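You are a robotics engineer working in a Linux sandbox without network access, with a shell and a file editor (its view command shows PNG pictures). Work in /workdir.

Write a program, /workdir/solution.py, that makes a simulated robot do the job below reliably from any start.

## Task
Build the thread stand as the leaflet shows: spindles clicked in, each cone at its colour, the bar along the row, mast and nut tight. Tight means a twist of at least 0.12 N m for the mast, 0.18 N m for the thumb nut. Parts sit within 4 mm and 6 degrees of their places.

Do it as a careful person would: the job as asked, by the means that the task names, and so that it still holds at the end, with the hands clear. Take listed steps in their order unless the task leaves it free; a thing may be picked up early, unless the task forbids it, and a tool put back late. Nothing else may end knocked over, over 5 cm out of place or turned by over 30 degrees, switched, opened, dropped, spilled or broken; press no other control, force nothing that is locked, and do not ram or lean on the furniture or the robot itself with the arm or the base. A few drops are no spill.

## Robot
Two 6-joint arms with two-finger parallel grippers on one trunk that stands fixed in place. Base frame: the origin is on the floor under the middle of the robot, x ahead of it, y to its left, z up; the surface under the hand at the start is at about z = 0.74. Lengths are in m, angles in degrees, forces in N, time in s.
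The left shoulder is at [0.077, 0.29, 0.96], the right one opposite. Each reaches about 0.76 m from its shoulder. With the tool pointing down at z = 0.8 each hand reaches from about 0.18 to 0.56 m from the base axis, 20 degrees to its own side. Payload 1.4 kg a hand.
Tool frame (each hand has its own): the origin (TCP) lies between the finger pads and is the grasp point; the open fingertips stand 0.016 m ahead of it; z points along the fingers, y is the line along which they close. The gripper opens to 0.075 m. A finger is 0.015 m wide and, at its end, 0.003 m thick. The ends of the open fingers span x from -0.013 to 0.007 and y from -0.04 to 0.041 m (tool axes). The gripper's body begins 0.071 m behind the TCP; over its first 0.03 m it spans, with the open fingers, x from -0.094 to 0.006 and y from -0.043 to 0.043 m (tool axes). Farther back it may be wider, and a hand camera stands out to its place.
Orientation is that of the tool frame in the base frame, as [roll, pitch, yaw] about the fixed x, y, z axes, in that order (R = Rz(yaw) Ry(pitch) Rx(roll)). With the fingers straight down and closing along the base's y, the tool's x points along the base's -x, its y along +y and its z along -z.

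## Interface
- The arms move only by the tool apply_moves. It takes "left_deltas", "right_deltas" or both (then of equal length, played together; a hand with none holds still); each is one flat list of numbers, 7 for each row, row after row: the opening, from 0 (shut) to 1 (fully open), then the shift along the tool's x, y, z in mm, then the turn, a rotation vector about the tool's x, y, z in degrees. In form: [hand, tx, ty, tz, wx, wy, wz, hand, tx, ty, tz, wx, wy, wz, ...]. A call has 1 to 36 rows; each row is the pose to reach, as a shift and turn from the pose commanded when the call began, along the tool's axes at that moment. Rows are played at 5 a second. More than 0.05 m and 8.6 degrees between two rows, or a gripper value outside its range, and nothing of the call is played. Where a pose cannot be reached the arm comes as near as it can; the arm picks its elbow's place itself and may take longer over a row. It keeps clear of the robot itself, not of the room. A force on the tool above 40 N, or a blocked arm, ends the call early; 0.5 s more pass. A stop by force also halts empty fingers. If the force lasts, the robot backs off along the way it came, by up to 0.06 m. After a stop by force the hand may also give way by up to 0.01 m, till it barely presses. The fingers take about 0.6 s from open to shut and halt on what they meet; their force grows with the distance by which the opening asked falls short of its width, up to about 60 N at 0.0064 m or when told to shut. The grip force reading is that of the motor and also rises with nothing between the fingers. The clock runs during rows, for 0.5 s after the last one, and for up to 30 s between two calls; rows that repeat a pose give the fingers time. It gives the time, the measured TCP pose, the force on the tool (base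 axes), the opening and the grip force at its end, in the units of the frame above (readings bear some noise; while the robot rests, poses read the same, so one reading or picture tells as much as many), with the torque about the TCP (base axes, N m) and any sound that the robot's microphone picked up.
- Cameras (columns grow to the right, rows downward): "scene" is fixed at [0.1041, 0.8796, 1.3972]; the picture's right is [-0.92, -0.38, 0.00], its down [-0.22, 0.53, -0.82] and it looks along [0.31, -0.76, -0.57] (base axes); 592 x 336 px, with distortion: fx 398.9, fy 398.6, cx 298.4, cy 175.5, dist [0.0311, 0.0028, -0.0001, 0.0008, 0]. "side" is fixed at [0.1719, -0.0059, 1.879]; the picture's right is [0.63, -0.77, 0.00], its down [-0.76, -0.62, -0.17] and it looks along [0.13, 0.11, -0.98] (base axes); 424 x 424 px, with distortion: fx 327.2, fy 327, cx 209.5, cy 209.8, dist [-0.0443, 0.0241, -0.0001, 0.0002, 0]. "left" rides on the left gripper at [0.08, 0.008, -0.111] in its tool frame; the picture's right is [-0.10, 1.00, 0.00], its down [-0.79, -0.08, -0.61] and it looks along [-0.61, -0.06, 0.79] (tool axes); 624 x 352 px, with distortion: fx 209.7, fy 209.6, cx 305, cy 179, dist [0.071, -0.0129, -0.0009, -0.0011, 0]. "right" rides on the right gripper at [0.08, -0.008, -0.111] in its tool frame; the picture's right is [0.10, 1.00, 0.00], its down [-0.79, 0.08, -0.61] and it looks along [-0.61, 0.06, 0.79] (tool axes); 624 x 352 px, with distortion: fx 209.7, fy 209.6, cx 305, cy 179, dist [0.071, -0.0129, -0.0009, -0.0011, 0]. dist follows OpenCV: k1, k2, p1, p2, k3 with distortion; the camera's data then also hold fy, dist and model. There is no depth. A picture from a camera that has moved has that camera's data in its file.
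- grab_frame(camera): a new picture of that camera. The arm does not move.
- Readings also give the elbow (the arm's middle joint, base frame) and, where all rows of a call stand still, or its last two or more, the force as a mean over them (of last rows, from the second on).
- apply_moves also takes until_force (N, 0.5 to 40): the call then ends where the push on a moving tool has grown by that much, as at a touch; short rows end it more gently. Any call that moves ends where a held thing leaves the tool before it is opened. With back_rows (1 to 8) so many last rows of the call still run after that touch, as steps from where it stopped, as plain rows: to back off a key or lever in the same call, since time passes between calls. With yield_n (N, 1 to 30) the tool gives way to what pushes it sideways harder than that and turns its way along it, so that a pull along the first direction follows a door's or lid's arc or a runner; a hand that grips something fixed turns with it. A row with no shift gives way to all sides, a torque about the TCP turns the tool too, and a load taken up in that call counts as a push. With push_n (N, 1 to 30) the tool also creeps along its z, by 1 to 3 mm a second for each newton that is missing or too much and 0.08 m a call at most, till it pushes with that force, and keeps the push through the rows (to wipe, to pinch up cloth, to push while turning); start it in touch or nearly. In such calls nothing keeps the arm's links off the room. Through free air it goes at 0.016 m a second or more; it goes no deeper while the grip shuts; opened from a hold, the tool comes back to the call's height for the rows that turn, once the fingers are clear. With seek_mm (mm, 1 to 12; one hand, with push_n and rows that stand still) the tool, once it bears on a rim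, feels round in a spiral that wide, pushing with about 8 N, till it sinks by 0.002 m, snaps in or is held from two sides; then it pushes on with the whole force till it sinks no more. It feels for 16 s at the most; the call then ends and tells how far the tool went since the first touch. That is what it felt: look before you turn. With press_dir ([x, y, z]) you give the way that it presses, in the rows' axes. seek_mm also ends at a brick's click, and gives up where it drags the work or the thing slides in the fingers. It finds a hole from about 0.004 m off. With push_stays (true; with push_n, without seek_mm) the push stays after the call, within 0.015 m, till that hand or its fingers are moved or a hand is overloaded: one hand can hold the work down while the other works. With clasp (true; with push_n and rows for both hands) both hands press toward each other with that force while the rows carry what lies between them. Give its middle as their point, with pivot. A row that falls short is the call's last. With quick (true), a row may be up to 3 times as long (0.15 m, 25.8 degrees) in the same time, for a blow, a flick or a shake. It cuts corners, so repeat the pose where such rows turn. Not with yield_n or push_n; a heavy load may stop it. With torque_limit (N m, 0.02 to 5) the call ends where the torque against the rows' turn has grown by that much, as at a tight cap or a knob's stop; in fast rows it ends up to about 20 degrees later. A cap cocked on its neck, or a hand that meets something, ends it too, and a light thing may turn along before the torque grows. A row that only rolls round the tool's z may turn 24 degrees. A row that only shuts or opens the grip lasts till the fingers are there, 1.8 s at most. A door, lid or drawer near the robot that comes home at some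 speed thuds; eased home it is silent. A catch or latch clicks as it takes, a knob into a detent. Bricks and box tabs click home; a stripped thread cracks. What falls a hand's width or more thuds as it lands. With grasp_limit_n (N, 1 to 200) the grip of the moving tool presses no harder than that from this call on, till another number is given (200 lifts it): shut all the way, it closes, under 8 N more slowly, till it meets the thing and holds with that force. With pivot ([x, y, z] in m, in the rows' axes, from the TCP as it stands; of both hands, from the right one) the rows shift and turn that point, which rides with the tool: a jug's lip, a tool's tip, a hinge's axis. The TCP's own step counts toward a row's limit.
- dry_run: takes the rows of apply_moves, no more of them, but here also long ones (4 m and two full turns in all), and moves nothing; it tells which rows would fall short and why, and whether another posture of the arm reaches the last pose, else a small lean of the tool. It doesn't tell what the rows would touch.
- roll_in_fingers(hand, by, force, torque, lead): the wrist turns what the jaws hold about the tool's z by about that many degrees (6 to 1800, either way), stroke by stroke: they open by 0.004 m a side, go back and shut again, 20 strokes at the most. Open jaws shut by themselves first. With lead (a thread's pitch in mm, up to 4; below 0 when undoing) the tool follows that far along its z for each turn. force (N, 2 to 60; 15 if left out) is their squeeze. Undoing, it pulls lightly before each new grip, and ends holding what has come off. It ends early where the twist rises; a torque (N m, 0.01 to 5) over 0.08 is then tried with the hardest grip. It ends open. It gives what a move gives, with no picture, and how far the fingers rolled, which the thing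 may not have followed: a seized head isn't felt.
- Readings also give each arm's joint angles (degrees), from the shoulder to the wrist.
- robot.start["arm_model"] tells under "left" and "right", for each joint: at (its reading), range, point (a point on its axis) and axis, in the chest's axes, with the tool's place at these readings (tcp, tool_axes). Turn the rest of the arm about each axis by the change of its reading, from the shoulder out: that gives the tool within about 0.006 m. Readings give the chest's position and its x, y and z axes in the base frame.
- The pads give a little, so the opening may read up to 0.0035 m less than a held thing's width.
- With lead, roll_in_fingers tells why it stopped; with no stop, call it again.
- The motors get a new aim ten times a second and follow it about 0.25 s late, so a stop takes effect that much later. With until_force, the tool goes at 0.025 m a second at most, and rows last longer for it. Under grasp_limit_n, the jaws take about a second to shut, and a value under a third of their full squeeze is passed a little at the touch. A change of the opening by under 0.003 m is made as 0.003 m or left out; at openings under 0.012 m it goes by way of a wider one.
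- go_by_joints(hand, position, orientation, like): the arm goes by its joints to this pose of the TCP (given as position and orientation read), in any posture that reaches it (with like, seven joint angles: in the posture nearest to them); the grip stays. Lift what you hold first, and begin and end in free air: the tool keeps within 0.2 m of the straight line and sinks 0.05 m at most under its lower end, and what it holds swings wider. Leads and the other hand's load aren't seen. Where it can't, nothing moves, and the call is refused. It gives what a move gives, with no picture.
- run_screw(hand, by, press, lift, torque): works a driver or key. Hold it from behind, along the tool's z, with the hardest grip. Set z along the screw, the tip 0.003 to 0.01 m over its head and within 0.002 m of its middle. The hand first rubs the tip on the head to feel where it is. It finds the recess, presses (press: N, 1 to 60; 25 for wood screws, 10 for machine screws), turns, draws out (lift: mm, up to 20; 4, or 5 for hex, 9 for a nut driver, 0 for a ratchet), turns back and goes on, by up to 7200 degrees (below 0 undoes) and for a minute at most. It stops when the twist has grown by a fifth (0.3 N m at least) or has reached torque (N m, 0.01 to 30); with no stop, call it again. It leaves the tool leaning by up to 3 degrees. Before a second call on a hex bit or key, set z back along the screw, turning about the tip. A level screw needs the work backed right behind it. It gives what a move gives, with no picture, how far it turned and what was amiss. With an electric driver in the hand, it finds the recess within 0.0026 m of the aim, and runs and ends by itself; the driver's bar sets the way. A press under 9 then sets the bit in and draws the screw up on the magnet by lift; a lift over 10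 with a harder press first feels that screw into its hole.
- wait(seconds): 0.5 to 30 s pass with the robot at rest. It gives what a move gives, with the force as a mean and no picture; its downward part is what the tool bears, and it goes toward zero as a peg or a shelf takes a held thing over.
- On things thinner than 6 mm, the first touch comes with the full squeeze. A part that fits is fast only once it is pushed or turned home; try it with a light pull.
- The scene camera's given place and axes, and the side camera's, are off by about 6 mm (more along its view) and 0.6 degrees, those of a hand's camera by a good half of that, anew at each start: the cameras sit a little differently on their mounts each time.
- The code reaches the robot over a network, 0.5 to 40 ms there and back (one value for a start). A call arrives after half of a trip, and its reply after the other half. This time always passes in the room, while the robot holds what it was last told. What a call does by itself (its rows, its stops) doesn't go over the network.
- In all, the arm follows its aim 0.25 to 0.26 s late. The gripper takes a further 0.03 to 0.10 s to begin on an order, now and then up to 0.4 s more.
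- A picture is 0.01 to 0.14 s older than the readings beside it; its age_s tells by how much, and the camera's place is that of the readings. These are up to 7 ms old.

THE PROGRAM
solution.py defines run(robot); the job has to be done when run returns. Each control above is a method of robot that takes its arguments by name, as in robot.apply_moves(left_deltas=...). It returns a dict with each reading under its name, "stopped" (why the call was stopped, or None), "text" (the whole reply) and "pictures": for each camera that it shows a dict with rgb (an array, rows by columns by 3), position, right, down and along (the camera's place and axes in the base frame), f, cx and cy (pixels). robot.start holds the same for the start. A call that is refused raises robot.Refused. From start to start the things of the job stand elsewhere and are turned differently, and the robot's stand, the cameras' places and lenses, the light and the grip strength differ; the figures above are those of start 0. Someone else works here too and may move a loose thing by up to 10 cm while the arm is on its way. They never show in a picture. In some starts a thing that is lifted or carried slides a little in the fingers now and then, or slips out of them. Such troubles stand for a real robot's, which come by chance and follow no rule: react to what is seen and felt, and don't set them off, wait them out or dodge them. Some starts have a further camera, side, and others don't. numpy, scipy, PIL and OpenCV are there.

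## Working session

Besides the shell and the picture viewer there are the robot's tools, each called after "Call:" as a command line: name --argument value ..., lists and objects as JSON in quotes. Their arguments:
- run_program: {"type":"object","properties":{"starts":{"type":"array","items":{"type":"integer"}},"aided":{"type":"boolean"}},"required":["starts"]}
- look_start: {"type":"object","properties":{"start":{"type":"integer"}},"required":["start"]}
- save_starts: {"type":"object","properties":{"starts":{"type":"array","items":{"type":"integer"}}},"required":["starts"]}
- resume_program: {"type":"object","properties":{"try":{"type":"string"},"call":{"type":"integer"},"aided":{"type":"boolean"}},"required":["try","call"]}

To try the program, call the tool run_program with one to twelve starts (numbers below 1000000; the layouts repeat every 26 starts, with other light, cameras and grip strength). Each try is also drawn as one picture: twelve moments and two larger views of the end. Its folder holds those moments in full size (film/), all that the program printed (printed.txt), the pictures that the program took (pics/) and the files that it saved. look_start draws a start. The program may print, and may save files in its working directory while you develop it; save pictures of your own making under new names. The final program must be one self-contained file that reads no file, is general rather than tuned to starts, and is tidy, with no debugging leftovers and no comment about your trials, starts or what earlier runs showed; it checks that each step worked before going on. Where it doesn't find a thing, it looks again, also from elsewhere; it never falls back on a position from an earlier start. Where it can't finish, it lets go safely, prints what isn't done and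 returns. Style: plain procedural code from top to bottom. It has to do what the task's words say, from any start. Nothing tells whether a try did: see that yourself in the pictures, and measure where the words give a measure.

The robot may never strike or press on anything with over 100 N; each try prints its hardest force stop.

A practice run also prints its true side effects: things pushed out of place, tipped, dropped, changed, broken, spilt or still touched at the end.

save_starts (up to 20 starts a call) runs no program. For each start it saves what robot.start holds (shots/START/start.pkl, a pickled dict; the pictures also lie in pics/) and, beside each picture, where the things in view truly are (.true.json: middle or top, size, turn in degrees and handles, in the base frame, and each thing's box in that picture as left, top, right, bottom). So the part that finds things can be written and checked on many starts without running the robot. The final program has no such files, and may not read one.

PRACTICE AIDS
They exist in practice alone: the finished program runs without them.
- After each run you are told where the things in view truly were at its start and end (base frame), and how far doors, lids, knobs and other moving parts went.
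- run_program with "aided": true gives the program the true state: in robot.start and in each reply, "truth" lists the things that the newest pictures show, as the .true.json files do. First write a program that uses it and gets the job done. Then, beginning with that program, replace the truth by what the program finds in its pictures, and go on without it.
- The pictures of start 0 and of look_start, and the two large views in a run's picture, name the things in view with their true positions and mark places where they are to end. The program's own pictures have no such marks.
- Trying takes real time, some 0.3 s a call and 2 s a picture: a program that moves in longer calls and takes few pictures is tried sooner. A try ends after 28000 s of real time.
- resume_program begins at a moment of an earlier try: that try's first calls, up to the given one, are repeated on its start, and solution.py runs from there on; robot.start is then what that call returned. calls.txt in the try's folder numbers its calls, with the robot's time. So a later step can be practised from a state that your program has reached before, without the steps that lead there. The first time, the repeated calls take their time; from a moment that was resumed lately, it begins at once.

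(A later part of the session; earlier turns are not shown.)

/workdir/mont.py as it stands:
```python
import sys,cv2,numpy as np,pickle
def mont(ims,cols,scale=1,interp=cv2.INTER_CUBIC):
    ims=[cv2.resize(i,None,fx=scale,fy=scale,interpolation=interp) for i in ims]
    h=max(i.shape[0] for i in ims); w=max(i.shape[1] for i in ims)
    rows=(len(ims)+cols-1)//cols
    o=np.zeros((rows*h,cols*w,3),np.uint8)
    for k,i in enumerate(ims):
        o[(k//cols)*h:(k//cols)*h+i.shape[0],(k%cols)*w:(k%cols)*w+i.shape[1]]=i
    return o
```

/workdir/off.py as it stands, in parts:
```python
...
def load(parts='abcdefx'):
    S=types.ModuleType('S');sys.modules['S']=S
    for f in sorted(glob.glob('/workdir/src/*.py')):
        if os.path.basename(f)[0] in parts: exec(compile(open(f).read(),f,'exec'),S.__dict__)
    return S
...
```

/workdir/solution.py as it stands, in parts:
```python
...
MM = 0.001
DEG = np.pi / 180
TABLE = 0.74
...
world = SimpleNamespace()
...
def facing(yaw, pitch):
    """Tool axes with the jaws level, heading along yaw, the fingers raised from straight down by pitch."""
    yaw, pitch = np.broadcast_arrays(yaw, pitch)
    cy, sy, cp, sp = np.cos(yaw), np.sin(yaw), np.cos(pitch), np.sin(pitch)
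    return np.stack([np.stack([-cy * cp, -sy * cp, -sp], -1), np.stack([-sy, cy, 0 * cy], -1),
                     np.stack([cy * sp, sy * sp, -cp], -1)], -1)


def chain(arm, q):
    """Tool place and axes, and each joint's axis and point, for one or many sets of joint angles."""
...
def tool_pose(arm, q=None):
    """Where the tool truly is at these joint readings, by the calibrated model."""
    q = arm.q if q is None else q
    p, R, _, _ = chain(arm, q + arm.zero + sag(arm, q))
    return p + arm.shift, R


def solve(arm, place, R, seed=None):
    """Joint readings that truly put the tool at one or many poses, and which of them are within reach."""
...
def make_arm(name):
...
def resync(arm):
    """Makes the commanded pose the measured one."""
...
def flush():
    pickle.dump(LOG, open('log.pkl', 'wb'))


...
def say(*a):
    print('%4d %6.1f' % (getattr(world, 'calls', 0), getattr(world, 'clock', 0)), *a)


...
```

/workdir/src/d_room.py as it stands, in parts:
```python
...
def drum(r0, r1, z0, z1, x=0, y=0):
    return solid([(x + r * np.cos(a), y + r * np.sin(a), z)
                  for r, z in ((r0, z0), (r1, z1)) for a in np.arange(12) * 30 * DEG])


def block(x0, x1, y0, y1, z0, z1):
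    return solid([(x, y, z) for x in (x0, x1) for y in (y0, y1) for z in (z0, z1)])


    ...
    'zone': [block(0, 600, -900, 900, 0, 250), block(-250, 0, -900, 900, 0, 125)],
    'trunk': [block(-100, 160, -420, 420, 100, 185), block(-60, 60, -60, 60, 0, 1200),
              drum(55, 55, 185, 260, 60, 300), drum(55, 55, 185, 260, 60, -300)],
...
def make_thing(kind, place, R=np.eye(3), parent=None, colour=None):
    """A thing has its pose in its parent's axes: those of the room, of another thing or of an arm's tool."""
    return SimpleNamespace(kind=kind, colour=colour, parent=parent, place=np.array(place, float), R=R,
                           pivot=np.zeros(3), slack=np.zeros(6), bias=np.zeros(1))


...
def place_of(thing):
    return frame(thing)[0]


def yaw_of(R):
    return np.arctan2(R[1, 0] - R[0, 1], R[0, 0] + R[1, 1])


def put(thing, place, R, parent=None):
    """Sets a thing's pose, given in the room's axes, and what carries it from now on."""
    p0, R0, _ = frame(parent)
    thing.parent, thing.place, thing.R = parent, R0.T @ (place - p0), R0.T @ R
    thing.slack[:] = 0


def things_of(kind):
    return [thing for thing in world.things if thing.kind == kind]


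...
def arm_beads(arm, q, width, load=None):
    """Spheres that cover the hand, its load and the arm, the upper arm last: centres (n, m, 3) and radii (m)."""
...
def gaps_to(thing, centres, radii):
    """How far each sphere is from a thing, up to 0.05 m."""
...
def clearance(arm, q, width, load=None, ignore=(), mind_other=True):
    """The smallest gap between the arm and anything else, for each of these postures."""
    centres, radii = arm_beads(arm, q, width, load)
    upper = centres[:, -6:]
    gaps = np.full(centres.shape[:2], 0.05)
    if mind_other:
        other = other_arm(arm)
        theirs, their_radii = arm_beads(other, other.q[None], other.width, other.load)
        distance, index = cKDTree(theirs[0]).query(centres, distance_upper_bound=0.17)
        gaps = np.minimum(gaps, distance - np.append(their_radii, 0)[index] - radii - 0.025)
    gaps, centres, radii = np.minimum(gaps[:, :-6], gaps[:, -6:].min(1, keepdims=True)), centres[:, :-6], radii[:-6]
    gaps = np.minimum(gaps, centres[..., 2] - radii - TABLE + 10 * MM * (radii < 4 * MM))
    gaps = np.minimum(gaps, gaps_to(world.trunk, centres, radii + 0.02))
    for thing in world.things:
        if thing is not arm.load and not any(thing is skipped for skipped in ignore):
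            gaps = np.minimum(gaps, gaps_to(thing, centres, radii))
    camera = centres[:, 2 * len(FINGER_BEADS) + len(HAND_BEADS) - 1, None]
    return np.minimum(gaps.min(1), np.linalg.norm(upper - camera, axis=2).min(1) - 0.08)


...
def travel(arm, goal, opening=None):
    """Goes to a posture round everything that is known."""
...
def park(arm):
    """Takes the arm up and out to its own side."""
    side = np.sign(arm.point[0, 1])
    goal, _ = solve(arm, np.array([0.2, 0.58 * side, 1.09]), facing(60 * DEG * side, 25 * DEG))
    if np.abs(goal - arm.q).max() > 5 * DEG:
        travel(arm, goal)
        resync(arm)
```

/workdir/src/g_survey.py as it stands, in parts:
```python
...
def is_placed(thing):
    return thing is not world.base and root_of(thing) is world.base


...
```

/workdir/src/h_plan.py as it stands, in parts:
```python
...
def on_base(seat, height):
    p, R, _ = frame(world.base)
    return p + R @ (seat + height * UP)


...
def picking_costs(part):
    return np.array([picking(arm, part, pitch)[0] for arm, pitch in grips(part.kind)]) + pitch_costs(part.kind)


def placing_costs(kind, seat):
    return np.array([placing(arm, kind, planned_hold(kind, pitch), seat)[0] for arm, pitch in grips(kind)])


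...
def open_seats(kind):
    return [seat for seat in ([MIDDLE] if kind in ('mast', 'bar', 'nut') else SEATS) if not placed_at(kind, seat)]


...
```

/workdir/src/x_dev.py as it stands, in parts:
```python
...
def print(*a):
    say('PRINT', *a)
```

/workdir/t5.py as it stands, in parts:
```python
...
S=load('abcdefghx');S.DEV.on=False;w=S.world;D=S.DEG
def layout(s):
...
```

```bash
cd /workdir; cat src/h_plan.py src/x_dev.py; cat off.py t5.py t_survey.py lay.py mk.py 2>/dev/null
```

```text
# ---------------------------------------------------------------- choosing arm, grip and heading


def handling(tip, width, hover, approach, rim, seat, release, steepest=60, force=200):
    return SimpleNamespace(tip=tip * MM, width=width * MM, hover=hover * MM, approach=approach * MM, rim=rim * MM,
                           seat=seat * MM, release=release * MM, steepest=steepest * DEG, force=force,
                           opening=min(WIDEST, (width + 20) * MM))


# Height of the fingertips on the part and its width there; how far above the part and above its rim the hand starts
# to look; heights of its foot over the table at the rim, on its seat and where it may be let go.
PARTS = {'mast': handling(190, 21, 50, 30, 30, 18, 18), 'spindle': handling(69, 7, 70, 40, 30, 18, 18),
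         'dish': handling(6.5, 20, 90, 40, 117, 33.5, 70), 'adapter': handling(22, 31, 90, 40, 117, 48, 80),
         'cone': handling(75, 54, 70, 25, 117, 37.5, 37.5, force=15), 'bar': handling(2.5, 18, 80, 22, 248, 229, 229, 45),
         'nut': handling(5, 24, 90, 25, 248, 237, 240)}
THREADED = ('mast', 'nut')
PAD = np.array([-1.5, 0, 9]) * MM
PITCHES = np.arange(5, 61, 5) * DEG
TURNS = np.arange(-110, 111, 10) * DEG
NO_WAY = 50.0


def planned_hold(kind, pitch):
    """A part's foot and axes in the tool's axes when it is gripped upright with the fingers at this pitch."""
    R = facing(0, pitch)
    tool = -(R @ PAD) * [1, 1, 0] + (PARTS[kind].tip + 16.2 * MM * np.cos(pitch) + 5.7 * MM * np.sin(pitch)) * UP
    return -R.T @ tool, R.T


def hold_of(part):
    (p, R, _), (p_tool, R_tool, _) = frame(part), frame(part.parent)
    return R_tool.T @ (p - p_tool), R_tool.T @ R


def tool_for(hold, foot, yaw):
    """The tool pose that has a held part upright on this foot, with this heading."""
    R = turn(np.ravel(yaw)[:, None] * UP).reshape(np.shape(yaw) + (3, 3)) @ hold[1].T
    return foot - R @ hold[0], R


def column_costs(arm, hold, foot, yaws, rises, width, ignore=()):
    """For each heading, how awkward it is to move the hand up and down over this foot."""
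    q, ok = solve(arm, *tool_for(hold, foot + np.array(rises)[:, None] * UP, yaws[:, None]))
    room = np.minimum(q - arm.low, arm.high - q).min((1, 2))
    ok = (ok & wrist_is_safe(q)).all(1) & (room > 2 * DEG)
    costs = np.full(len(yaws), np.inf)
    if ok.any():
        gaps = clearance(arm, q[ok].reshape(-1, 6), width, ignore=ignore, mind_other=False).reshape(-1, len(rises)).min(1)
        costs[ok] = np.where(gaps < 2.5 * MM, np.inf, 3 * np.clip(1 - gaps / 0.016, 0, 1) ** 2 + (5 * DEG / room[ok]) ** 2
                             + (np.abs(q[ok, :, 4] - 90 * DEG).max(1) / (70 * DEG)) ** 2
                             + (np.abs(q[ok, :, 5]).max(1) / (130 * DEG)) ** 2 + (25 * DEG / q[ok, :, 2].min(1)) ** 2)
    return costs


def headings(arm, kind, foot, row):
    """The headings that a part may be handled with; the bar has to lie along its row."""
    return yaw_of(frame(row)[1]) + np.array([0, np.pi]) if kind == 'bar' else bearing(arm, foot) + TURNS


def best(costs, yaws):
    return costs.min(), yaws[costs.argmin()]


def picking(arm, part, pitch):
    """The cost and the heading of the best way to take a part at this pitch."""
    data, foot = PARTS[part.kind], place_of(part)
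    yaws = headings(arm, part.kind, foot, part)
    return best(column_costs(arm, planned_hold(part.kind, pitch), foot, yaws, [0, 0.025, 0.05, data.hover],
                             data.opening + 4 * MM, [part] + things_of('rest') * (part.kind == 'bar')), yaws)


def on_base(seat, height):
    p, R, _ = frame(world.base)
    return p + R @ (seat + height * UP)


def clockwise_runs(costs):
    """For each heading, over how many further headings the hand can turn clockwise."""
    runs = np.zeros(len(costs), int)
    for k in range(1, len(costs)):
        runs[k] = runs[k - 1] + 1 if np.isfinite(costs[k] + costs[k - 1]) else 0
    return runs


def placing(arm, kind, hold, seat):
    """The cost and the heading of the best way to bring a held part down to its seat."""
    data, foot = PARTS[kind], on_base(seat, 0)
    yaws = headings(arm, kind, foot, world.base)
    heights = np.linspace(data.release, data.rim + data.approach, 5)
    costs = column_costs(arm, hold, foot, yaws, heights, data.width + 16 * MM)
    if kind in THREADED:
        runs = clockwise_runs(column_costs(arm, hold, foot, yaws, [data.rim - 6 * MM, data.rim + 10 * MM], data.opening))
        costs += np.where(runs >= 6, 0.3 * np.clip(10 - runs, 0, 4), np.inf)
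    elif data.release > data.seat:
        costs += np.isinf(column_costs(arm, hold, foot, yaws, [data.seat + 5 * MM], data.width + 16 * MM))
    return best(costs, yaws)


def setting_down(arm, kind, hold, foot):
    yaws = bearing(arm, foot) + TURNS
    return best(column_costs(arm, hold, foot, yaws, [0, 0.025, 0.05, PARTS[kind].hover], PARTS[kind].opening + 4 * MM), yaws)


def grips(kind):
    return [(arm, pitch) for arm in world.arms for pitch in PITCHES if pitch < PARTS[kind].steepest + DEG]


def pitch_costs(kind):
    return np.array([((pitch - 25 * DEG) / (25 * DEG)) ** 2 for _, pitch in grips(kind)])


def picking_costs(part):
    return np.array([picking(arm, part, pitch)[0] for arm, pitch in grips(part.kind)]) + pitch_costs(part.kind)


def placing_costs(kind, seat):
    return np.array([placing(arm, kind, planned_hold(kind, pitch), seat)[0] for arm, pitch in grips(kind)])


def placed_at(kind, seat):
    return next((thing for thing in things_of(kind) if thing.parent is world.base and abs(thing.place[0] - seat[0]) < 0.01), None)


def open_seats(kind):
    return [seat for seat in ([MIDDLE] if kind in ('mast', 'bar', 'nut') else SEATS) if not placed_at(kind, seat)]


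def belongs(part, seat):
    return part.colour is None or SEATS[COLOURS.index(part.colour), 0] == seat[0]


def free_spots(part):
    """Places on the table with room for a part, the middle ones first."""
    spots = np.array([(x, y, TABLE) for x in np.arange(0.24, 0.6, 0.04) for y in np.arange(-0.4, 0.46, 0.04)])
    radius = max(shape.high[1] for shape in SOLIDS[part.kind])
    for thing in world.things:
        if thing is not part:
            spots = spots[gaps_to(thing, spots + 8 * MM * UP, np.array(radius)) > 0.035]
    return spots[np.argsort(np.linalg.norm(spots - [0.36, 0.02, TABLE], axis=1))]


def plan_relay(part, taking, bringing):
    """The grip and the free place by which a part gets to where it can be taken to its seat."""
    options = []
    others = [thing for thing in world.things if thing is not part]
    for foot in free_spots(part)[:60:2]:
        everything, world.things = world.things, others
        standing = np.array([setting_down(arm, part.kind, planned_hold(part.kind, pitch), foot)[0]
                             for arm, pitch in grips(part.kind)])
        world.things = everything
        cost = (taking + standing).min() + (standing + bringing + pitch_costs(part.kind)).min()
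        if cost < NO_WAY:
            options.append((cost, grips(part.kind)[(taking + standing).argmin()], foot))
        if len(options) == 4:
            break
    return min(options, key=lambda option: option[0])[1:] if options else None


def plan_next(kind):
    """Which part to take next, with which arm and pitch, for which seat, and where to set it down on the way, if need be."""
    dev_snapshot('plan', kind)  # DEV
    parts, seats = [part for part in things_of(kind) if not is_placed(part)], open_seats(kind)
    if not parts:
        raise Setback(f'no {kind} is in sight')
    taking, bringing = [picking_costs(part) for part in parts], [placing_costs(kind, seat) for seat in seats]
    costs = np.array([[min((a + b).min(), NO_WAY) if belongs(part, seat) else 10 * NO_WAY
                       for seat, b in zip(seats, bringing)] for part, a in zip(parts, taking)])
    pairs = sorted(zip(*linear_sum_assignment(costs)), key=lambda pair: (abs(seats[pair[1]][0]), costs[pair]))
    for i, j in pairs:
        say('plan', kind, place_of(parts[i]) * 1000, seats[j][0], 'cost %.1f' % costs[i, j])  # DEV
        if costs[i, j] < NO_WAY:
            return parts[i], *grips(kind)[(taking[i] + bringing[j]).argmin()], seats[j], None
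        relay = belongs(parts[i], seats[j]) and kind not in ('mast', 'spindle', 'bar') and plan_relay(parts[i], taking[i], bringing[j])
        if relay:
            return parts[i], *relay[0], seats[j], relay[1]
    raise Setback(f'no {kind} can be brought to its seat')


import pickle, time, traceback, io, builtins
np.set_printoptions(precision=2, suppress=True, linewidth=220)
LOG, TEXT, PICS = [], [], {}
DEV = SimpleNamespace(on=True, echo=False)


class Snap(pickle.Pickler):
    def persistent_id(self, obj):
        if id(obj) in PICS: return PICS[id(obj)][0]
        if obj is world.robot: return 'robot'


def dev_snapshot(tag, *what):
    if DEV.on:
        f = io.BytesIO(); Snap(f).dump((world, what)); LOG.append((tag, getattr(world, 'calls', 0), f.getvalue()))


def flush():
    pickle.dump(LOG, open('log.pkl', 'wb')); open('log.txt', 'w').write('\n'.join(TEXT) + '\n')


def dev_reply(r):
    world.calls = getattr(world, 'calls', 0) + 1
    t = ' | '.join(l for l in r['text'].split('\n') if not l.startswith(('left_', 'right_', 'chest', 'clock')) and 'joints allow' not in l)
    if r['stopped'] or 'reach' in t or 'heard' in t:
        say('!!', t[:200])


def dev_look(view, reply):
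    world.calls = view.call = getattr(world, 'calls', 0) + 1
    view.truth = reply.get('truth')
    PICS[id(view.rgb)] = (len(PICS), view.rgb)


def say(*a):
    TEXT.append('%4d %6.1f ' % (getattr(world, 'calls', 0), getattr(world, 'clock', 0)) + ' '.join(str(x) for x in a))
    if DEV.echo: builtins.print(TEXT[-1])


def print(*a):
    say('PRINT', *a)
"offline helpers"
import sys,pickle,glob,numpy as np,cv2,types,os
from mont import mont
NS=types.SimpleNamespace
def load(parts='abcdefx'):
    S=types.ModuleType('S');sys.modules['S']=S
    for f in sorted(glob.glob('/workdir/src/*.py')):
        if os.path.basename(f)[0] in parts: exec(compile(open(f).read(),f,'exec'),S.__dict__)
    return S
def init(S,start):
    w=S.world;w.robot=NS(start=start);w.heard=[];w.random=np.random.default_rng(0)
    w.arms=S.make_arm('left'),S.make_arm('right');w.trunk=S.make_thing('trunk',[0,0,S.TABLE]);w.things=[]
    for a in w.arms:S.mount_camera(a)
def oldviews(S,L):
    A={a.name:a for a in S.world.arms}
    return [NS(arm=A[d['cam']],rgb=d['pic']['rgb'],tag=t,truth=d.get('truth'),stances={n:NS(arm=A[n],q=d['q'][n],width=d['w'][n],play=np.zeros(6)) for n in A}) for t,d in L if 'pic' in d]
def overlay(S,view,found,s=2,box=None,text=''):
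    im=(S.image_of(view)*150).clip(0,255).astype('u1')[...,::-1];im=cv2.resize(im,None,fx=s,fy=s,interpolation=cv2.INTER_CUBIC)
    for e in found:
        if e.view is view:
            for u,b in zip(e.pixels,getattr(e,'borne',np.ones(len(e.pixels)))):cv2.circle(im,tuple(int(round((x+.5)*s-.5)) for x in u),1,(0,255,0) if b>.4 else (0,0,255),-1)
    im=im[::-1,::-1]
    if box: x,y,w,h=[int(v*s) for v in box];im=im[y:y+h,x:x+w]
    im=im.copy();cv2.putText(im,text,(5,18),0,0.55,(0,255,255),2);return im
from off import *
import time,fake
from lay import truth
S=load('abcdefghx');S.DEV.on=False;w=S.world;D=S.DEG
def layout(s):
    init(S,pickle.load(open(f'shots/{s}/start.pkl','rb')));T=truth(s);sp=[]
    for t in T:
        n=t['name'];p=[*t['centre'][:2],0.74];R=S.turn(t['yaw']*D*S.UP)
        if 'base' in n:w.base=S.make_thing('base',p,R);w.things.append(w.base)
        elif 'bar' in n:w.things+=[S.make_thing('bar',np.add(p,[0,0,.014]),R),S.make_thing('rest',p,R)]
        elif 'spindle' in n:sp.append((p,R))
        elif 'thread cone' in n:w.things.append(S.make_thing('cone',p,colour=n.split()[0]))
        else:w.things.append(S.make_thing(n.split()[1],p))
    p,R=max(sp,key=lambda x:x[0][1]);rack=S.make_thing('rack',p+R@[.09,0,0],R);w.things.append(rack)
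    w.things+=[S.make_thing('mast' if k==2 else 'spindle',[k*.045,0,.01],parent=rack) for k in range(-2,3)]
    w.things.append(S.make_thing('nut',[0.69,-0.39,.74]))
    S.play=None
if __name__=='__main__':
  for s in eval(sys.argv[1]):
    layout(s);t=time.time();out=''
    for kind in('mast','spindle','dish','adapter','cone','bar','nut'):
        out+=' '+kind[:3]
        for k in range(9):
            if not S.open_seats(kind):break
            if all(S.is_placed(p) for p in S.things_of(kind)):break
            try:part,arm,pitch,seat,spot=S.plan_next(kind)
            except S.Setback as e:out+=' FAIL';break
            out+=' %s%.0f'%(arm.name[0],pitch/D)
            if spot is not None:S.put(part,spot,np.eye(3));out+='*';continue
            out+='/%.0f'%float(S.TEXT[-1].split()[-1])
            S.put(part,S.on_base(seat,S.PARTS[kind].seat),w.base.R,w.base)
    print(s,out,round(time.time()-t),flush=True)


HIGH_VIEWS = [(0.30, 0.54, 1.06, 5, 27), (0.28, 0.28, 0.98, 70, 18), (0.30, 0.30, 1.04, 0, 14), (0.42, 0.24, 1.06, 0, 25),
              (0.32, 0.36, 0.99, -65, 20), (0.33, 0.12, 1.04, -20, 16), (0.30, 0.0, 1.06, -75, 27)]


def main(robot):
    world.robot, world.heard, world.random = robot, [], np.random.default_rng(0)
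    world.arms = make_arm('left'), make_arm('right')
    world.trunk = make_thing('trunk', [0, 0, TABLE])
    world.things = [make_thing('zone', [0.40, 0, TABLE])]
    keep('start', start={k: v for k, v in robot.start.items()})
    for arm in sorted(world.arms, key=lambda a: -abs(tool_pose(a)[0][1])):
        park(arm)
    for arm in world.arms:
        side = np.sign(arm.point[0, 1])
        for x, y, z, yaw, pitch in HIGH_VIEWS:
            q, ok = solve(arm, np.array([x, y * side, z]), facing(yaw * side * DEG, pitch * DEG))
            if not ok: say('skip', x, y); continue
            travel(arm, q)
            f = robot.grab_frame(camera=arm.name); world.calls += 1
            say(arm.name, (arm.q - q) / DEG)
            keep('view', cam=arm.name, pic=f['pictures'][arm.name], q={a.name: a.q for a in world.arms}, w={a.name: a.width for a in world.arms}, truth=f.get('truth'))
        park(arm)


def run(robot):
    try: main(robot)
    finally: flush()
import json,glob,pickle,numpy as np,os
from mont import *
def truth(s):
    out={}
    for f in glob.glob(f'shots/{s}/pics/*.true.json'):
        for t in json.load(open(f))['things']:
            out[(t['name'],tuple(t['centre']))]=t
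    return list(out.values())
if __name__=='__main__':
    from collections import defaultdict
    D=defaultdict(list)
    for s in sorted(int(x) for x in os.listdir('shots')):
        T=truth(s)
        d=pickle.load(open(f'shots/{s}/start.pkl','rb'))
        b=[t for t in T if t['name']=='thread stand base'][0]
        print(s,list(d['pictures']),b['centre'],b['yaw'],d['chest position'],len(T))
        for t in T: D[t['name']].append(t['centre']+[t['yaw']]+t['size'])
    for k,v in D.items():
        v=np.array(v); print(k,len(v),v.min(0),v.max(0))
import sys,pickle
MM=pickle.load(open('/workdir/models.pkl','rb'))
src=''.join(open(f'/workdir/src/{f}.py').read() for f in('a_head','b_kin','x_dev'))
src+='CAL='+repr({k:[round(float(x),6) for x in v['x']] for k,v in MM.items()})+'\n'
ST={}
for k in(1,5,17):
    d=pickle.load(open(f'/workdir/shots/{k}/start.pkl','rb'));ST[k]={n:d[n] for n in('arm_model','chest position')}
src+='ST='+repr(ST)+'\n'
src+=open(sys.argv[1]).read()
src+='''
def run(robot):
    try: main(robot)
    finally: flush()
'''
open('/workdir/solution.py','w').write(src)
```

```bash
cd /workdir; export OMP_NUM_THREADS=1 OPENBLAS_NUM_THREADS=1; cat > t6.py <<'E'
from t5 import *
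for s in eval(sys.argv[1]):
    layout(s)
    print(s,'base',(S.place_of(w.base)*1000).round(),round(S.yaw_of(w.base.R)/D))
    for kind in('mast','spindle','dish','adapter','cone','bar','nut'):
        for seat in S.open_seats(kind):
            if kind in('dish','cone','bar'):
                c=S.placing_costs(kind,seat);n=len(c)//2
                print('  place',kind,seat[0],np.minimum(c[:n],99).round().astype(int),np.minimum(c[n:],99).round().astype(int))
        parts=[p for p in S.things_of(kind) if not S.is_placed(p)]
        if kind in('dish','cone','bar'):
          for p in parts:
            c=S.picking_costs(p);n=len(c)//2
            print('  pick ',kind,(S.place_of(p)*1000).round()[:2],np.minimum(c[:n],99).round().astype(int),np.minimum(c[n:],99).round().astype(int))
        for p,seat in zip(parts,S.open_seats(kind)):
            S.put(p,S.on_base(seat,S.PARTS[kind].seat),w.base.R,w.base)
E
timeout 500 python3 t6.py "[8,12]"; cat /tmp/a.txt /tmp/b.txt | grep -E "^2[0-5]"
```

```text
8 base [354. -39. 740.] -95
  place dish -0.14 [1 1 1 1 0 0 0 0 0 0 0 2] [99 99  2  1  0  0  0  0  0  0  0  2]
  place dish -0.056 [ 2  3 99 99 99 99  1  0  0  0  0  2] [ 2  2  3 99 99 99 99 99 99  3  2  4]
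  place dish 0.056 [99 99  3 99 99 99 99 99 99 99 99 99] [ 2  3 99 99 99 99  1  0  0  1  1 99]
  place dish 0.14 [99 99 99 99  1  0  0  0  0  0  0  2] [1 1 1 1 0 0 0 0 0 0 1 1]
  pick  dish [ 231. -250.] [99 99 99 99 99 99 99 99  3 99 99 99] [99 99 99 99 99 99 99 99 99 99 99 99]
  pick  dish [ 274. -443.] [99 99 99 99 99 99 99 99 99 99 99 99] [ 1  0  0  0  0  0  1  1  1  3 99 99]
  pick  dish [ 431. -499.] [99 99 99 99 99 99 99 99 99 99 99 99] [ 1  0  0  0  0  0  0  0  1  2 99 99]
  pick  dish [ 448. -355.] [99 99 99 99 99 99 99 99 99 99 99 99] [ 1  0  0  0  0  0  0  0  1  1 99 99]
  place cone -0.14 [1 0 0 0 0 0 0 0 0 0 0 0] [99 99 99  1  0  0  0  0  0  0  0  0]
  place cone -0.056 [99 99 99 99 99 99  1  0  0  0  0  0] [99  2  2 99 99 99 99 99 99 99 99  2]
  place cone 0.056 [99 99 99 99 99 99 99 99 99 99 99 99] [ 1  2  4 99 99 99  1  0  0  0  0  0]
  place cone 0.14 [99 99 99 99 99  1  0  0  0  0  0  0] [0 0 0 0 0 0 0 0 0 0 1 1]
  pick  cone [368. 233.] [1 0 0 0 0 0 0 0 1 1 2 3] [99 99 99 99 99 99  1  1  1  1  2  2]
  pick  cone [194. 223.] [99 99 99 99 99 99 99 99 99 99 99 99] [99 99 99 99 99 99 99 99 99 99 99 99]
  pick  cone [469. 420.] [1 1 0 0 0 0 0 0 1 1 2 2] [99 99 99 99 99 99 99 99 99 99 99 99]
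  pick  cone [219. 381.] [99 99 99 99 99 99 99 99 99 99 99 99] [99 99 99 99 99 99 99 99 99 99 99 99]
  place bar 0.0 [99 99 99 99 99  2  2  2  2] [99 99 99  2  2  1  1  2  2]
  pick  bar [219. -17.] [99 99 99 99 99 99 99 99 99] [99 99 99 99 99 99 99 99 99]
12 base [345. -34. 740.] -89
  place dish -0.14 [1 1 1 1 0 0 0 0 0 1 1 1] [99 99  2  1  0  0  0  0  0  0  0 99]
  place dish -0.056 [ 2 99 99 99 99  3  1  0  0  0  1 99] [ 2  2  3 99 99 99 99 99 99  2  2 99]
  place dish 0.056 [99  4  3 99 99 99 99 99 99 99 99 99] [ 2  2 99 99 99  3  1  0  0  0  1 99]
  place dish 0.14 [99 99 99 99  1  0  0  0  0  0  0  2] [1 1 1 1 0 0 0 0 0 0 1 1]
  pick  dish [ 189. -278.] [99 99 99 99 99 99 99 99 99 99 99 99] [99 99 99 99 99 99 99 99 99 99 99 99]
  pick  dish [ 369. -462.] [99 99 99 99 99 99 99 99 99 99 99 99] [ 1  0  0  0  0  0  0  0  1  2 99 99]
  pick  dish [ 261. -447.] [99 99 99 99 99 99 99 99 99 99 99 99] [ 1  1  0  0  0  1  1  1  2  2 99 99]
  pick  dish [ 452. -370.] [99 99 99 99 99 99 99 99 99 99 99 99] [ 1  0  0  0  0  0  0  0  1  1 99 99]
  place cone -0.14 [0 0 0 0 0 0 0 0 0 0 1 1] [99 99 99  1  0  0  0  0  0  0  0  0]
  place cone -0.056 [99  8 99 99 99  3  1  0  0  0  0  0] [99  2  2 99 99 99 99 99 99 99 99 99]
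  place cone 0.056 [99 99 99  3 99 99 99 99 99 99 99 99] [ 1  2  4 99 99  3  1  0  0  0  0  0]
  place cone 0.14 [99 99 99 99 99  1  0  0  0  0  0  0] [0 0 0 0 0 0 0 0 0 0 0 1]
  pick  cone [426. 233.] [1 0 0 0 0 0 0 0 1 1 2 2] [99 99 99 99 99 99 99 99  1  1  2  2]
  pick  cone [244. 239.] [99 99 99 99 99 99 99 99 99 99 99 99] [99 99 99 99 99 99 99 99 99 99 99  4]
  pick  cone [478. 354.] [1 1 0 0 0 0 0 1 1 1 2 2] [99 99 99 99 99 99 99 99 99 99 99 99]
  pick  cone [333. 333.] [1 0 0 0 0 0 1 1 1 2 2 3] [99 99 99 99 99 99 99 99 99 99  2  2]
  place bar 0.0 [99 99 99 99  2  1  1  1  2] [99 99 99  3  2  2  2  2  2]
  pick  bar [209. -21.] [99 99 99 99 99 99 99 99 99] [99 99 99 99 99 99 99 99 99]
```

```bash
cd /workdir; pkill -f t5.py; ls shots/12/pics shots/8/pics; python3 - <<'E'
import cv2
a=cv2.imread('shots/12/pics/000_scene.png');b=cv2.imread('shots/8/pics/000_scene.png')
import numpy as np
cv2.imwrite('v/a.png',np.vstack([cv2.resize(x,None,fx=1.8,fy=1.8,interpolation=cv2.INTER_CUBIC) for x in (a,b)]))
E
```

```text
shots/12/pics:
000_left.json
000_left.png
000_left.true.json
000_right.json
000_right.png
000_right.true.json
000_scene.json
000_scene.png
000_scene.true.json
000_side.json
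000_side.png
000_side.true.json

shots/8/pics:
000_left.json
000_left.png
000_left.true.json
000_right.json
000_right.png
000_right.true.json
000_scene.json
000_scene.png
000_scene.true.json
000_side.json
000_side.png
000_side.true.json
```

View /workdir/v/a.png

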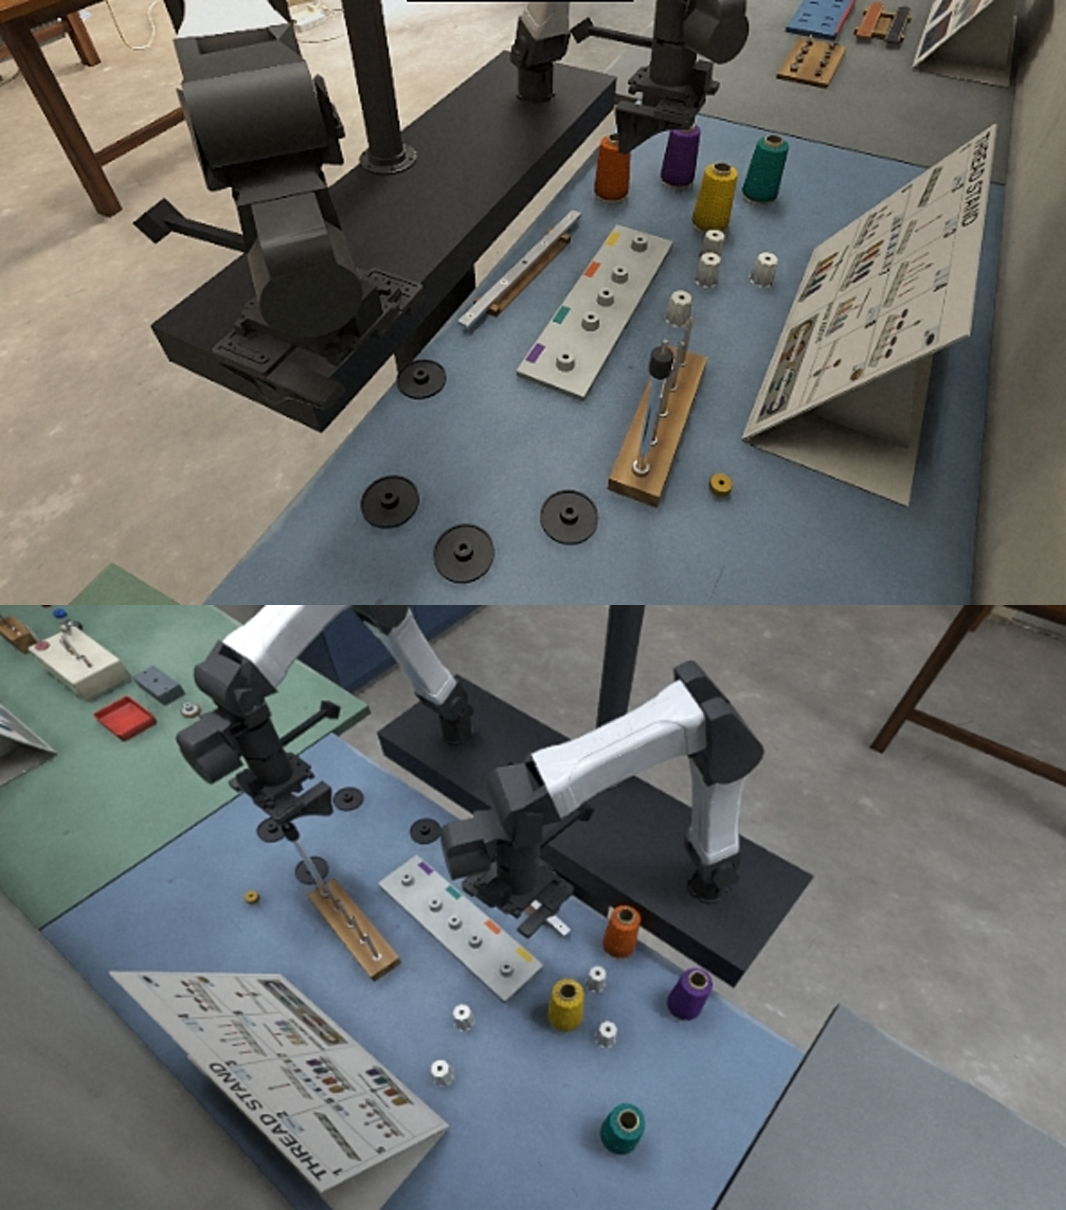

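```bash
cd /workdir; cat > t7.py <<'E'
import pickle,cv2,numpy as np,sys
from mont import mont
def proj(c,P):
    R=np.array([c['right'],c['down'],c['along']]);X=(np.array(P)-c['position'])@R.T
    K=np.array([[c['f'],0,c['cx']],[0,c.get('fy',c['f']),c['cy']],[0,0,1]])
    return cv2.projectPoints(X.reshape(-1,1,3),np.zeros(3),np.zeros(3),K,np.array(c.get('dist',[0]*5),float))[0].reshape(-1,2)
if __name__=='__main__':
  box=eval(sys.argv[2]);ims=[]
  for s,cam in eval(sys.argv[1]):
    d=pickle.load(open(f'shots/{s}/start.pkl','rb'));c=d['pictures'][cam];print(s,d['chest position'],c['position'],d['arm_model']['left']['point'][0])
    k=2
    im=cv2.resize(((c['rgb'][...,::-1]/255.)**0.5*255).astype('u1'),None,fx=k,fy=k,interpolation=cv2.INTER_CUBIC)
    C=np.array([(x,y,z) for x in box[:2] for y in box[2:4] for z in box[4:]])/1000
    for i in range(8):
        for j in range(i):
            if bin(i^j).count('1')==1:
                u=proj(c,np.linspace(C[i],C[j],10));cv2.polylines(im,[((u+.5)*k).astype(np.int32)],False,(0,255,255),1)
    ims.append(im)
  W=max(i.shape[1] for i in ims);cv2.imwrite('v/a.png',np.vstack([np.pad(i,((0,0),(0,W-i.shape[1]),(0,0))) for i in ims]))
E
python3 t7.py "[(12,'scene'),(8,'scene')]" "(-100,160,-420,420,840,925)"
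```

```text
12 [-0.0001, -0.0, 0.9599] [ 0.6082 -0.7603  1.4708] [0.06, 0.3, -0.0409]
8 [-0.0, 0.0001, 0.96] [0.6892 0.4319 1.7056] [0.06, 0.3, -0.0409]
```

View /workdir/v/a.png

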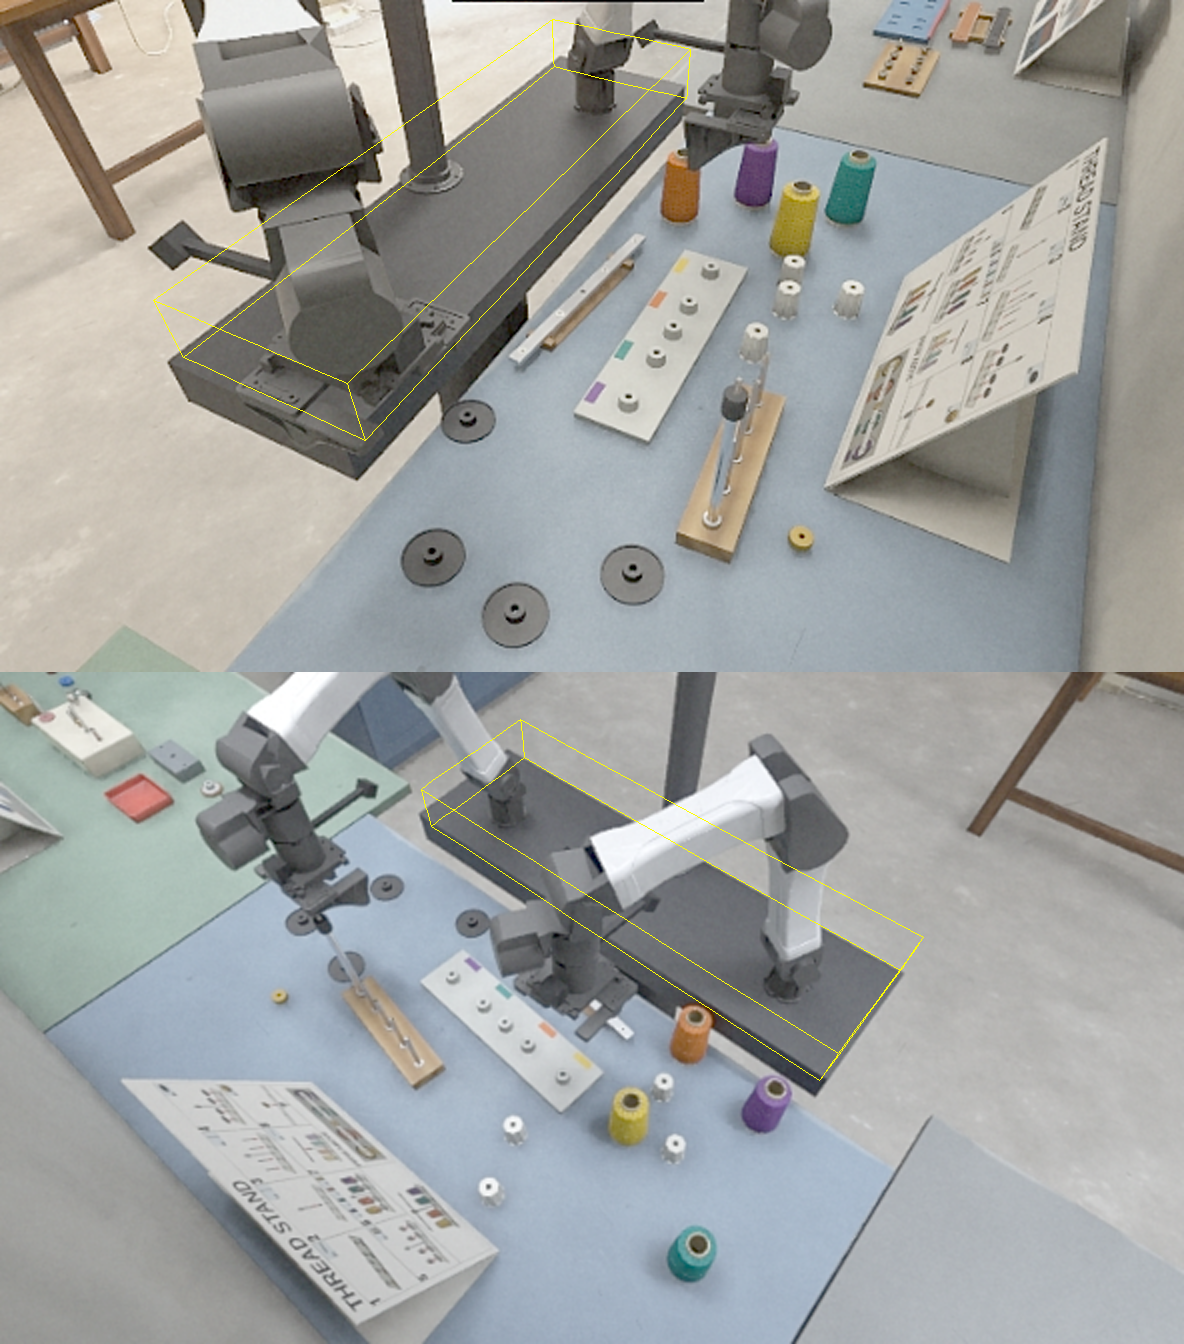

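```bash
cd /workdir; cat > /tmp/f.py <<'E'
import sys;sys.path.insert(0,'/workdir')
from t7 import *
from scipy.optimize import least_squares
C={s:pickle.load(open(f'shots/{s}/start.pkl','rb'))['pictures']['scene'] for s in(12,8)}
obs=[(12,(0,-1,1),(168,362)),(12,(0,-1,0),(187,400)),(12,(1,-1,0),(357,478)),(12,(1,1,1),(686,82)),(12,(1,1,0),(686,116)),
(8,(1,1,0),(815,1095-672)),(8,(0,1,1),(903,975-672)),(8,(1,-1,1),(419,815-672)),(8,(1,-1,0),(425,841-672))]
f=lambda v:np.concatenate([proj(C[s],[[v[c[0]],v[2]*c[1],v[3+c[2]]]])[0]*2+.5-u for s,c,u in obs])
r=least_squares(f,[-.1,.16,.42,.79,.85]);print(r.x,r.fun.round())
E
python3 /tmp/f.py; python3 t7.py "[(3,'scene'),(15,'scene')]" "(-100,155,-420,420,780,840)"
```

```text
[-0.09078073  0.15736262  0.43904765  0.795013    0.85389767] [ 3. -1.  3. -3.  3.  0.  4.  3.  1.  1.  7.  4.  9. -0.  5. -0.  6. -3.]
3 [-0.0, 0.0, 0.9601] [0.7258 0.5763 1.583 ] [0.06, 0.3, -0.0409]
15 [0.0001, 0.0, 0.96] [ 0.6724 -0.6805  1.4227] [0.06, 0.3, -0.0409]
```

View /workdir/v/a.png

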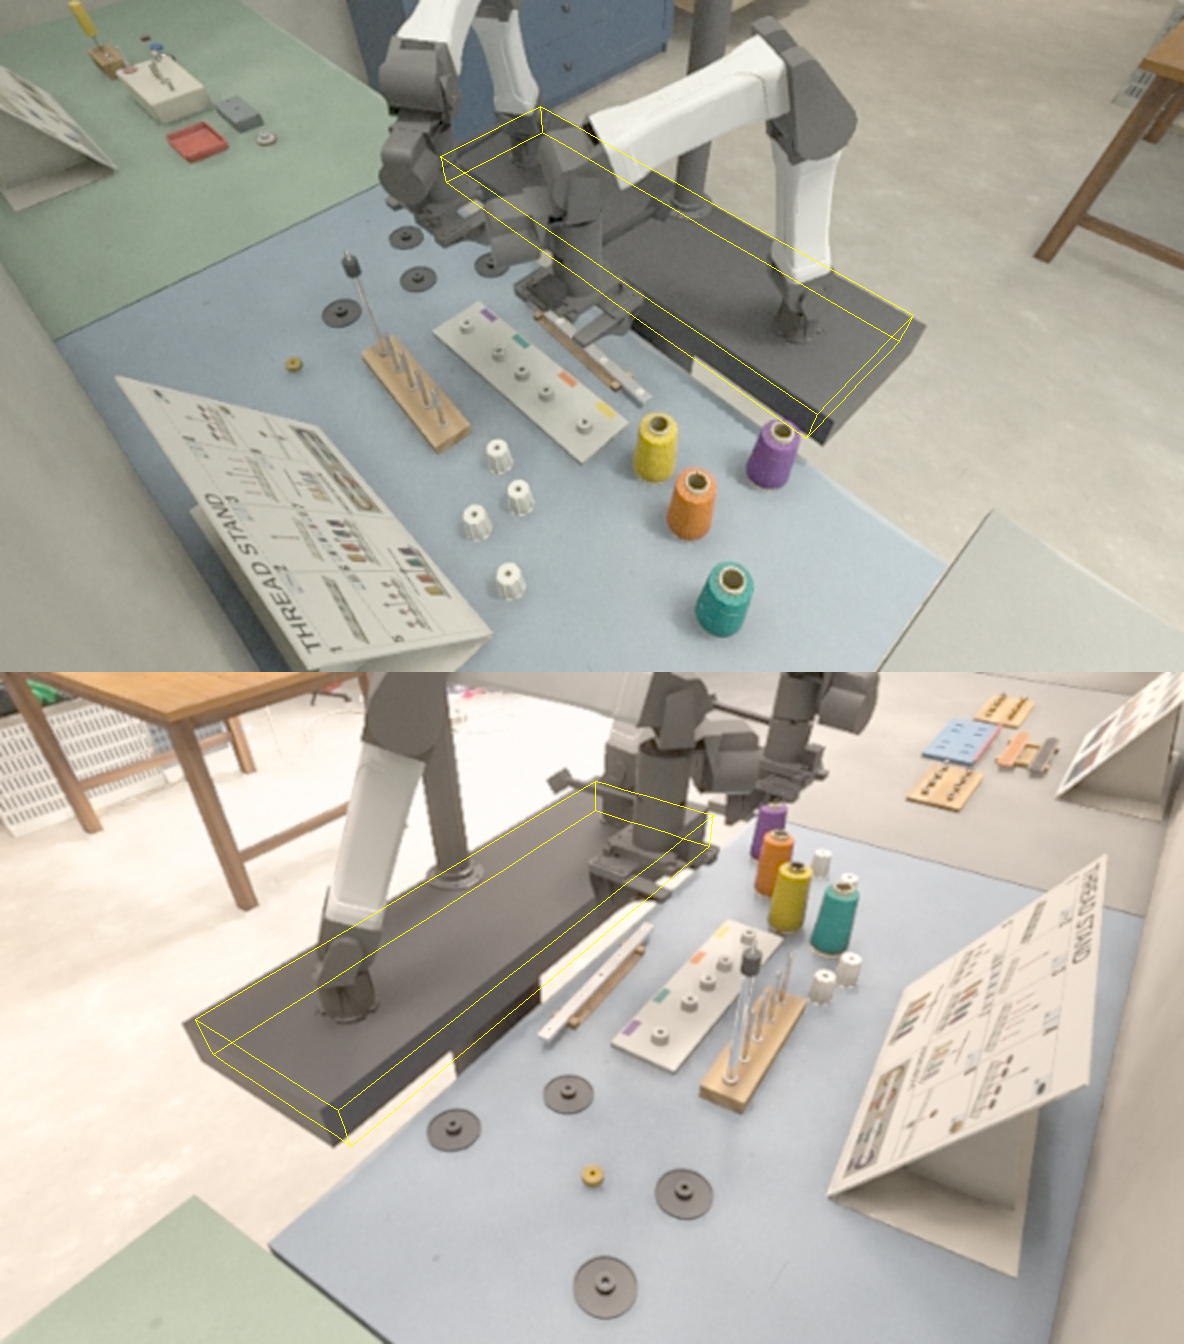

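```bash
cd /workdir; export OMP_NUM_THREADS=1 OPENBLAS_NUM_THREADS=1; python3 - <<'E'
p='src/d_room.py';s=open(p).read()
a=s.index("    'trunk': [");b=s.index("    'palm':")
s=s[:a]+"""    'trunk': [block(-100, 152, -440, 440, 0, 114), block(-90, 30, -40, 40, 0, 1200),
              drum(50, 50, 114, 250, 60, 300), drum(50, 50, 114, 250, 60, -300)],
"""+s[b:]
s=s.replace("gaps_to(world.trunk, centres, radii + 0.02)","gaps_to(world.trunk, centres, radii + 0.01)")
open(p,'w').write(s)
E
cat > build.py <<'E'
import sys,glob,os,re
mode=sys.argv[1]
files=sorted(glob.glob('/workdir/src/*.py'))
if mode=='final':
    src=''.join(open(f).read() for f in files if 'x_dev' not in f)
    src=''.join(l for l in src.splitlines(True) if not l.rstrip().endswith('# DEV'))
else:
    src=''.join(open(f).read() for f in files)
    if len(sys.argv)>2: src+=open(sys.argv[2]).read()
    else: src+='\nmain = run\n'
    src+='''

def run(robot):
    try: main(robot)
    except BaseException: say(traceback.format_exc()); raise
    finally: flush()
'''
compile(src,'solution.py','exec')
open('/workdir/solution.py','w').write(src);print(len(src.splitlines()),'lines')
E
cat > e13.py <<'E'

def main(robot):
    world.robot, world.heard, world.random = robot, [], np.random.default_rng(0)
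    world.arms = make_arm('left'), make_arm('right')
    world.trunk = make_thing('trunk', [0, 0, TABLE]); world.things = []
    for arm in sorted(world.arms, key=lambda a: -abs(tool_pose(a)[0][1])): park(arm)
    arm = world.arms[0]
    q, ok = solve(arm, np.array([0.33, 0.2, 0.9]), facing(0, 10 * DEG)); travel(arm, q); resync(arm)
    p0, R0, _, _ = chain(arm, arm.aim)
    for y, z, yaw, pitch in [(0.0, 0.77, -90, 10), (0.0, 0.77, -90, 30), (0.28, 0.765, 0, 5), (0.28, 0.765, 0, 20), (0.28, 0.765, 60, 10), (0.28, 0.765, -90, 10), (0.23, 0.83, 0, 5), (0.23, 0.83, -80, 5),(0.23, 0.83, 60, 15),(0.0, 0.77, -45, 10)]:
        xs = np.r_[0.33, np.arange(0.27, 0.14, -0.005)]
        P = np.c_[xs, np.full(len(xs), y), np.full(len(xs), z)]; R = facing(yaw * DEG, pitch * DEG)
        rows = np.c_[np.full(len(P), 0.55), (P - p0) @ R0 / MM, np.tile(Rotation.from_matrix(R0.T @ R).as_rotvec(degrees=True), (len(P), 1))]
        r = robot.dry_run(left_deltas=rows.ravel().tolist())
        Q, ok = solve(arm, P, R[None])
        c, rad = arm_beads(arm, Q, 0.041)
        g = gaps_to(world.trunk, c[:, :-6], rad[:-6]).min(1)
        say(y, z, yaw, pitch, r['text'][:700]); say([(i + 1, int(x * 1000), int(o), int(a * 1000)) for i, (x, o, a) in enumerate(zip(xs, ok, g))][1::2])
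E
python3 build.py dev e13.py
```

```text
1347 lines
```

Call:
run_program --starts '[12]'

```text
start 12: the program ran to its end; ended at 18 s after 16 calls; force stops 0; side effects: none; picture: runs/038_start12/film.png
truly, at the start (base frame, m): thread stand base middle [0.345, -0.034, 0.755], turned -89.0 degrees; cone dish middle [0.189, -0.278, 0.747], turned -27.0 degrees; cone adapter middle [0.452, 0.155, 0.761], turned -1.0 degrees; yellow thread cone middle [0.426, 0.233, 0.796], turned 171.0 degrees; cone dish middle [0.369, -0.462, 0.747], turned -168.0 degrees; cone adapter middle [0.54, 0.137, 0.761], turned 175.0 degrees; orange thread cone middle [0.244, 0.239, 0.796], turned -178.0 degrees; cone dish middle [0.261, -0.447, 0.747], turned -62.0 degrees; cone adapter middle [0.464, 0.096, 0.761], turned 138.0 degrees; teal thread cone middle [0.478, 0.354, 0.796], turned -56.0 degrees; cone dish middle [0.452, -0.37, 0.747], turned -83.0 degrees; cone adapter middle [0.453, -0.005, 0.761], turned 132.0 degrees; purple thread cone middle [0.333, 0.333, 0.796], turned -137.0 degrees; thread guide bar middle [0.209, -0.021, 0.758], turned -96.0 degrees; spindle middle [0.491, -0.11, 0.799], turned -86.0 degrees; spindle middle [0.494, -0.155, 0.799], turned -86.0 degrees
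truly, at the end (base frame, m): thread stand base middle [0.345, -0.034, 0.755], turned -89.0 degrees; cone dish middle [0.189, -0.278, 0.747], turned -27.0 degrees; cone adapter middle [0.452, 0.155, 0.761], turned -1.0 degrees; yellow thread cone middle [0.426, 0.233, 0.796], turned 171.0 degrees; cone dish middle [0.369, -0.462, 0.747], turned -168.0 degrees; cone adapter middle [0.54, 0.137, 0.761], turned 175.0 degrees; orange thread cone middle [0.244, 0.239, 0.796], turned -178.0 degrees; cone dish middle [0.261, -0.447, 0.747], turned -62.0 degrees; cone adapter middle [0.464, 0.096, 0.761], turned 138.0 degrees; teal thread cone middle [0.478, 0.354, 0.796], turned -56.0 degrees; cone dish middle [0.452, -0.37, 0.747], turned -83.0 degrees; cone adapter middle [0.453, -0.005, 0.761], turned 132.0 degrees; purple thread cone middle [0.333, 0.333, 0.796], turned -137.0 degrees; thread guide bar middle [0.209, -0.021, 0.758], turned -96.0 degrees; spindle middle [0.491, -0.11, 0.799], turned -86.0 degrees; spindle middle [0.494, -0.155, 0.799], turned -86.0 degrees
```

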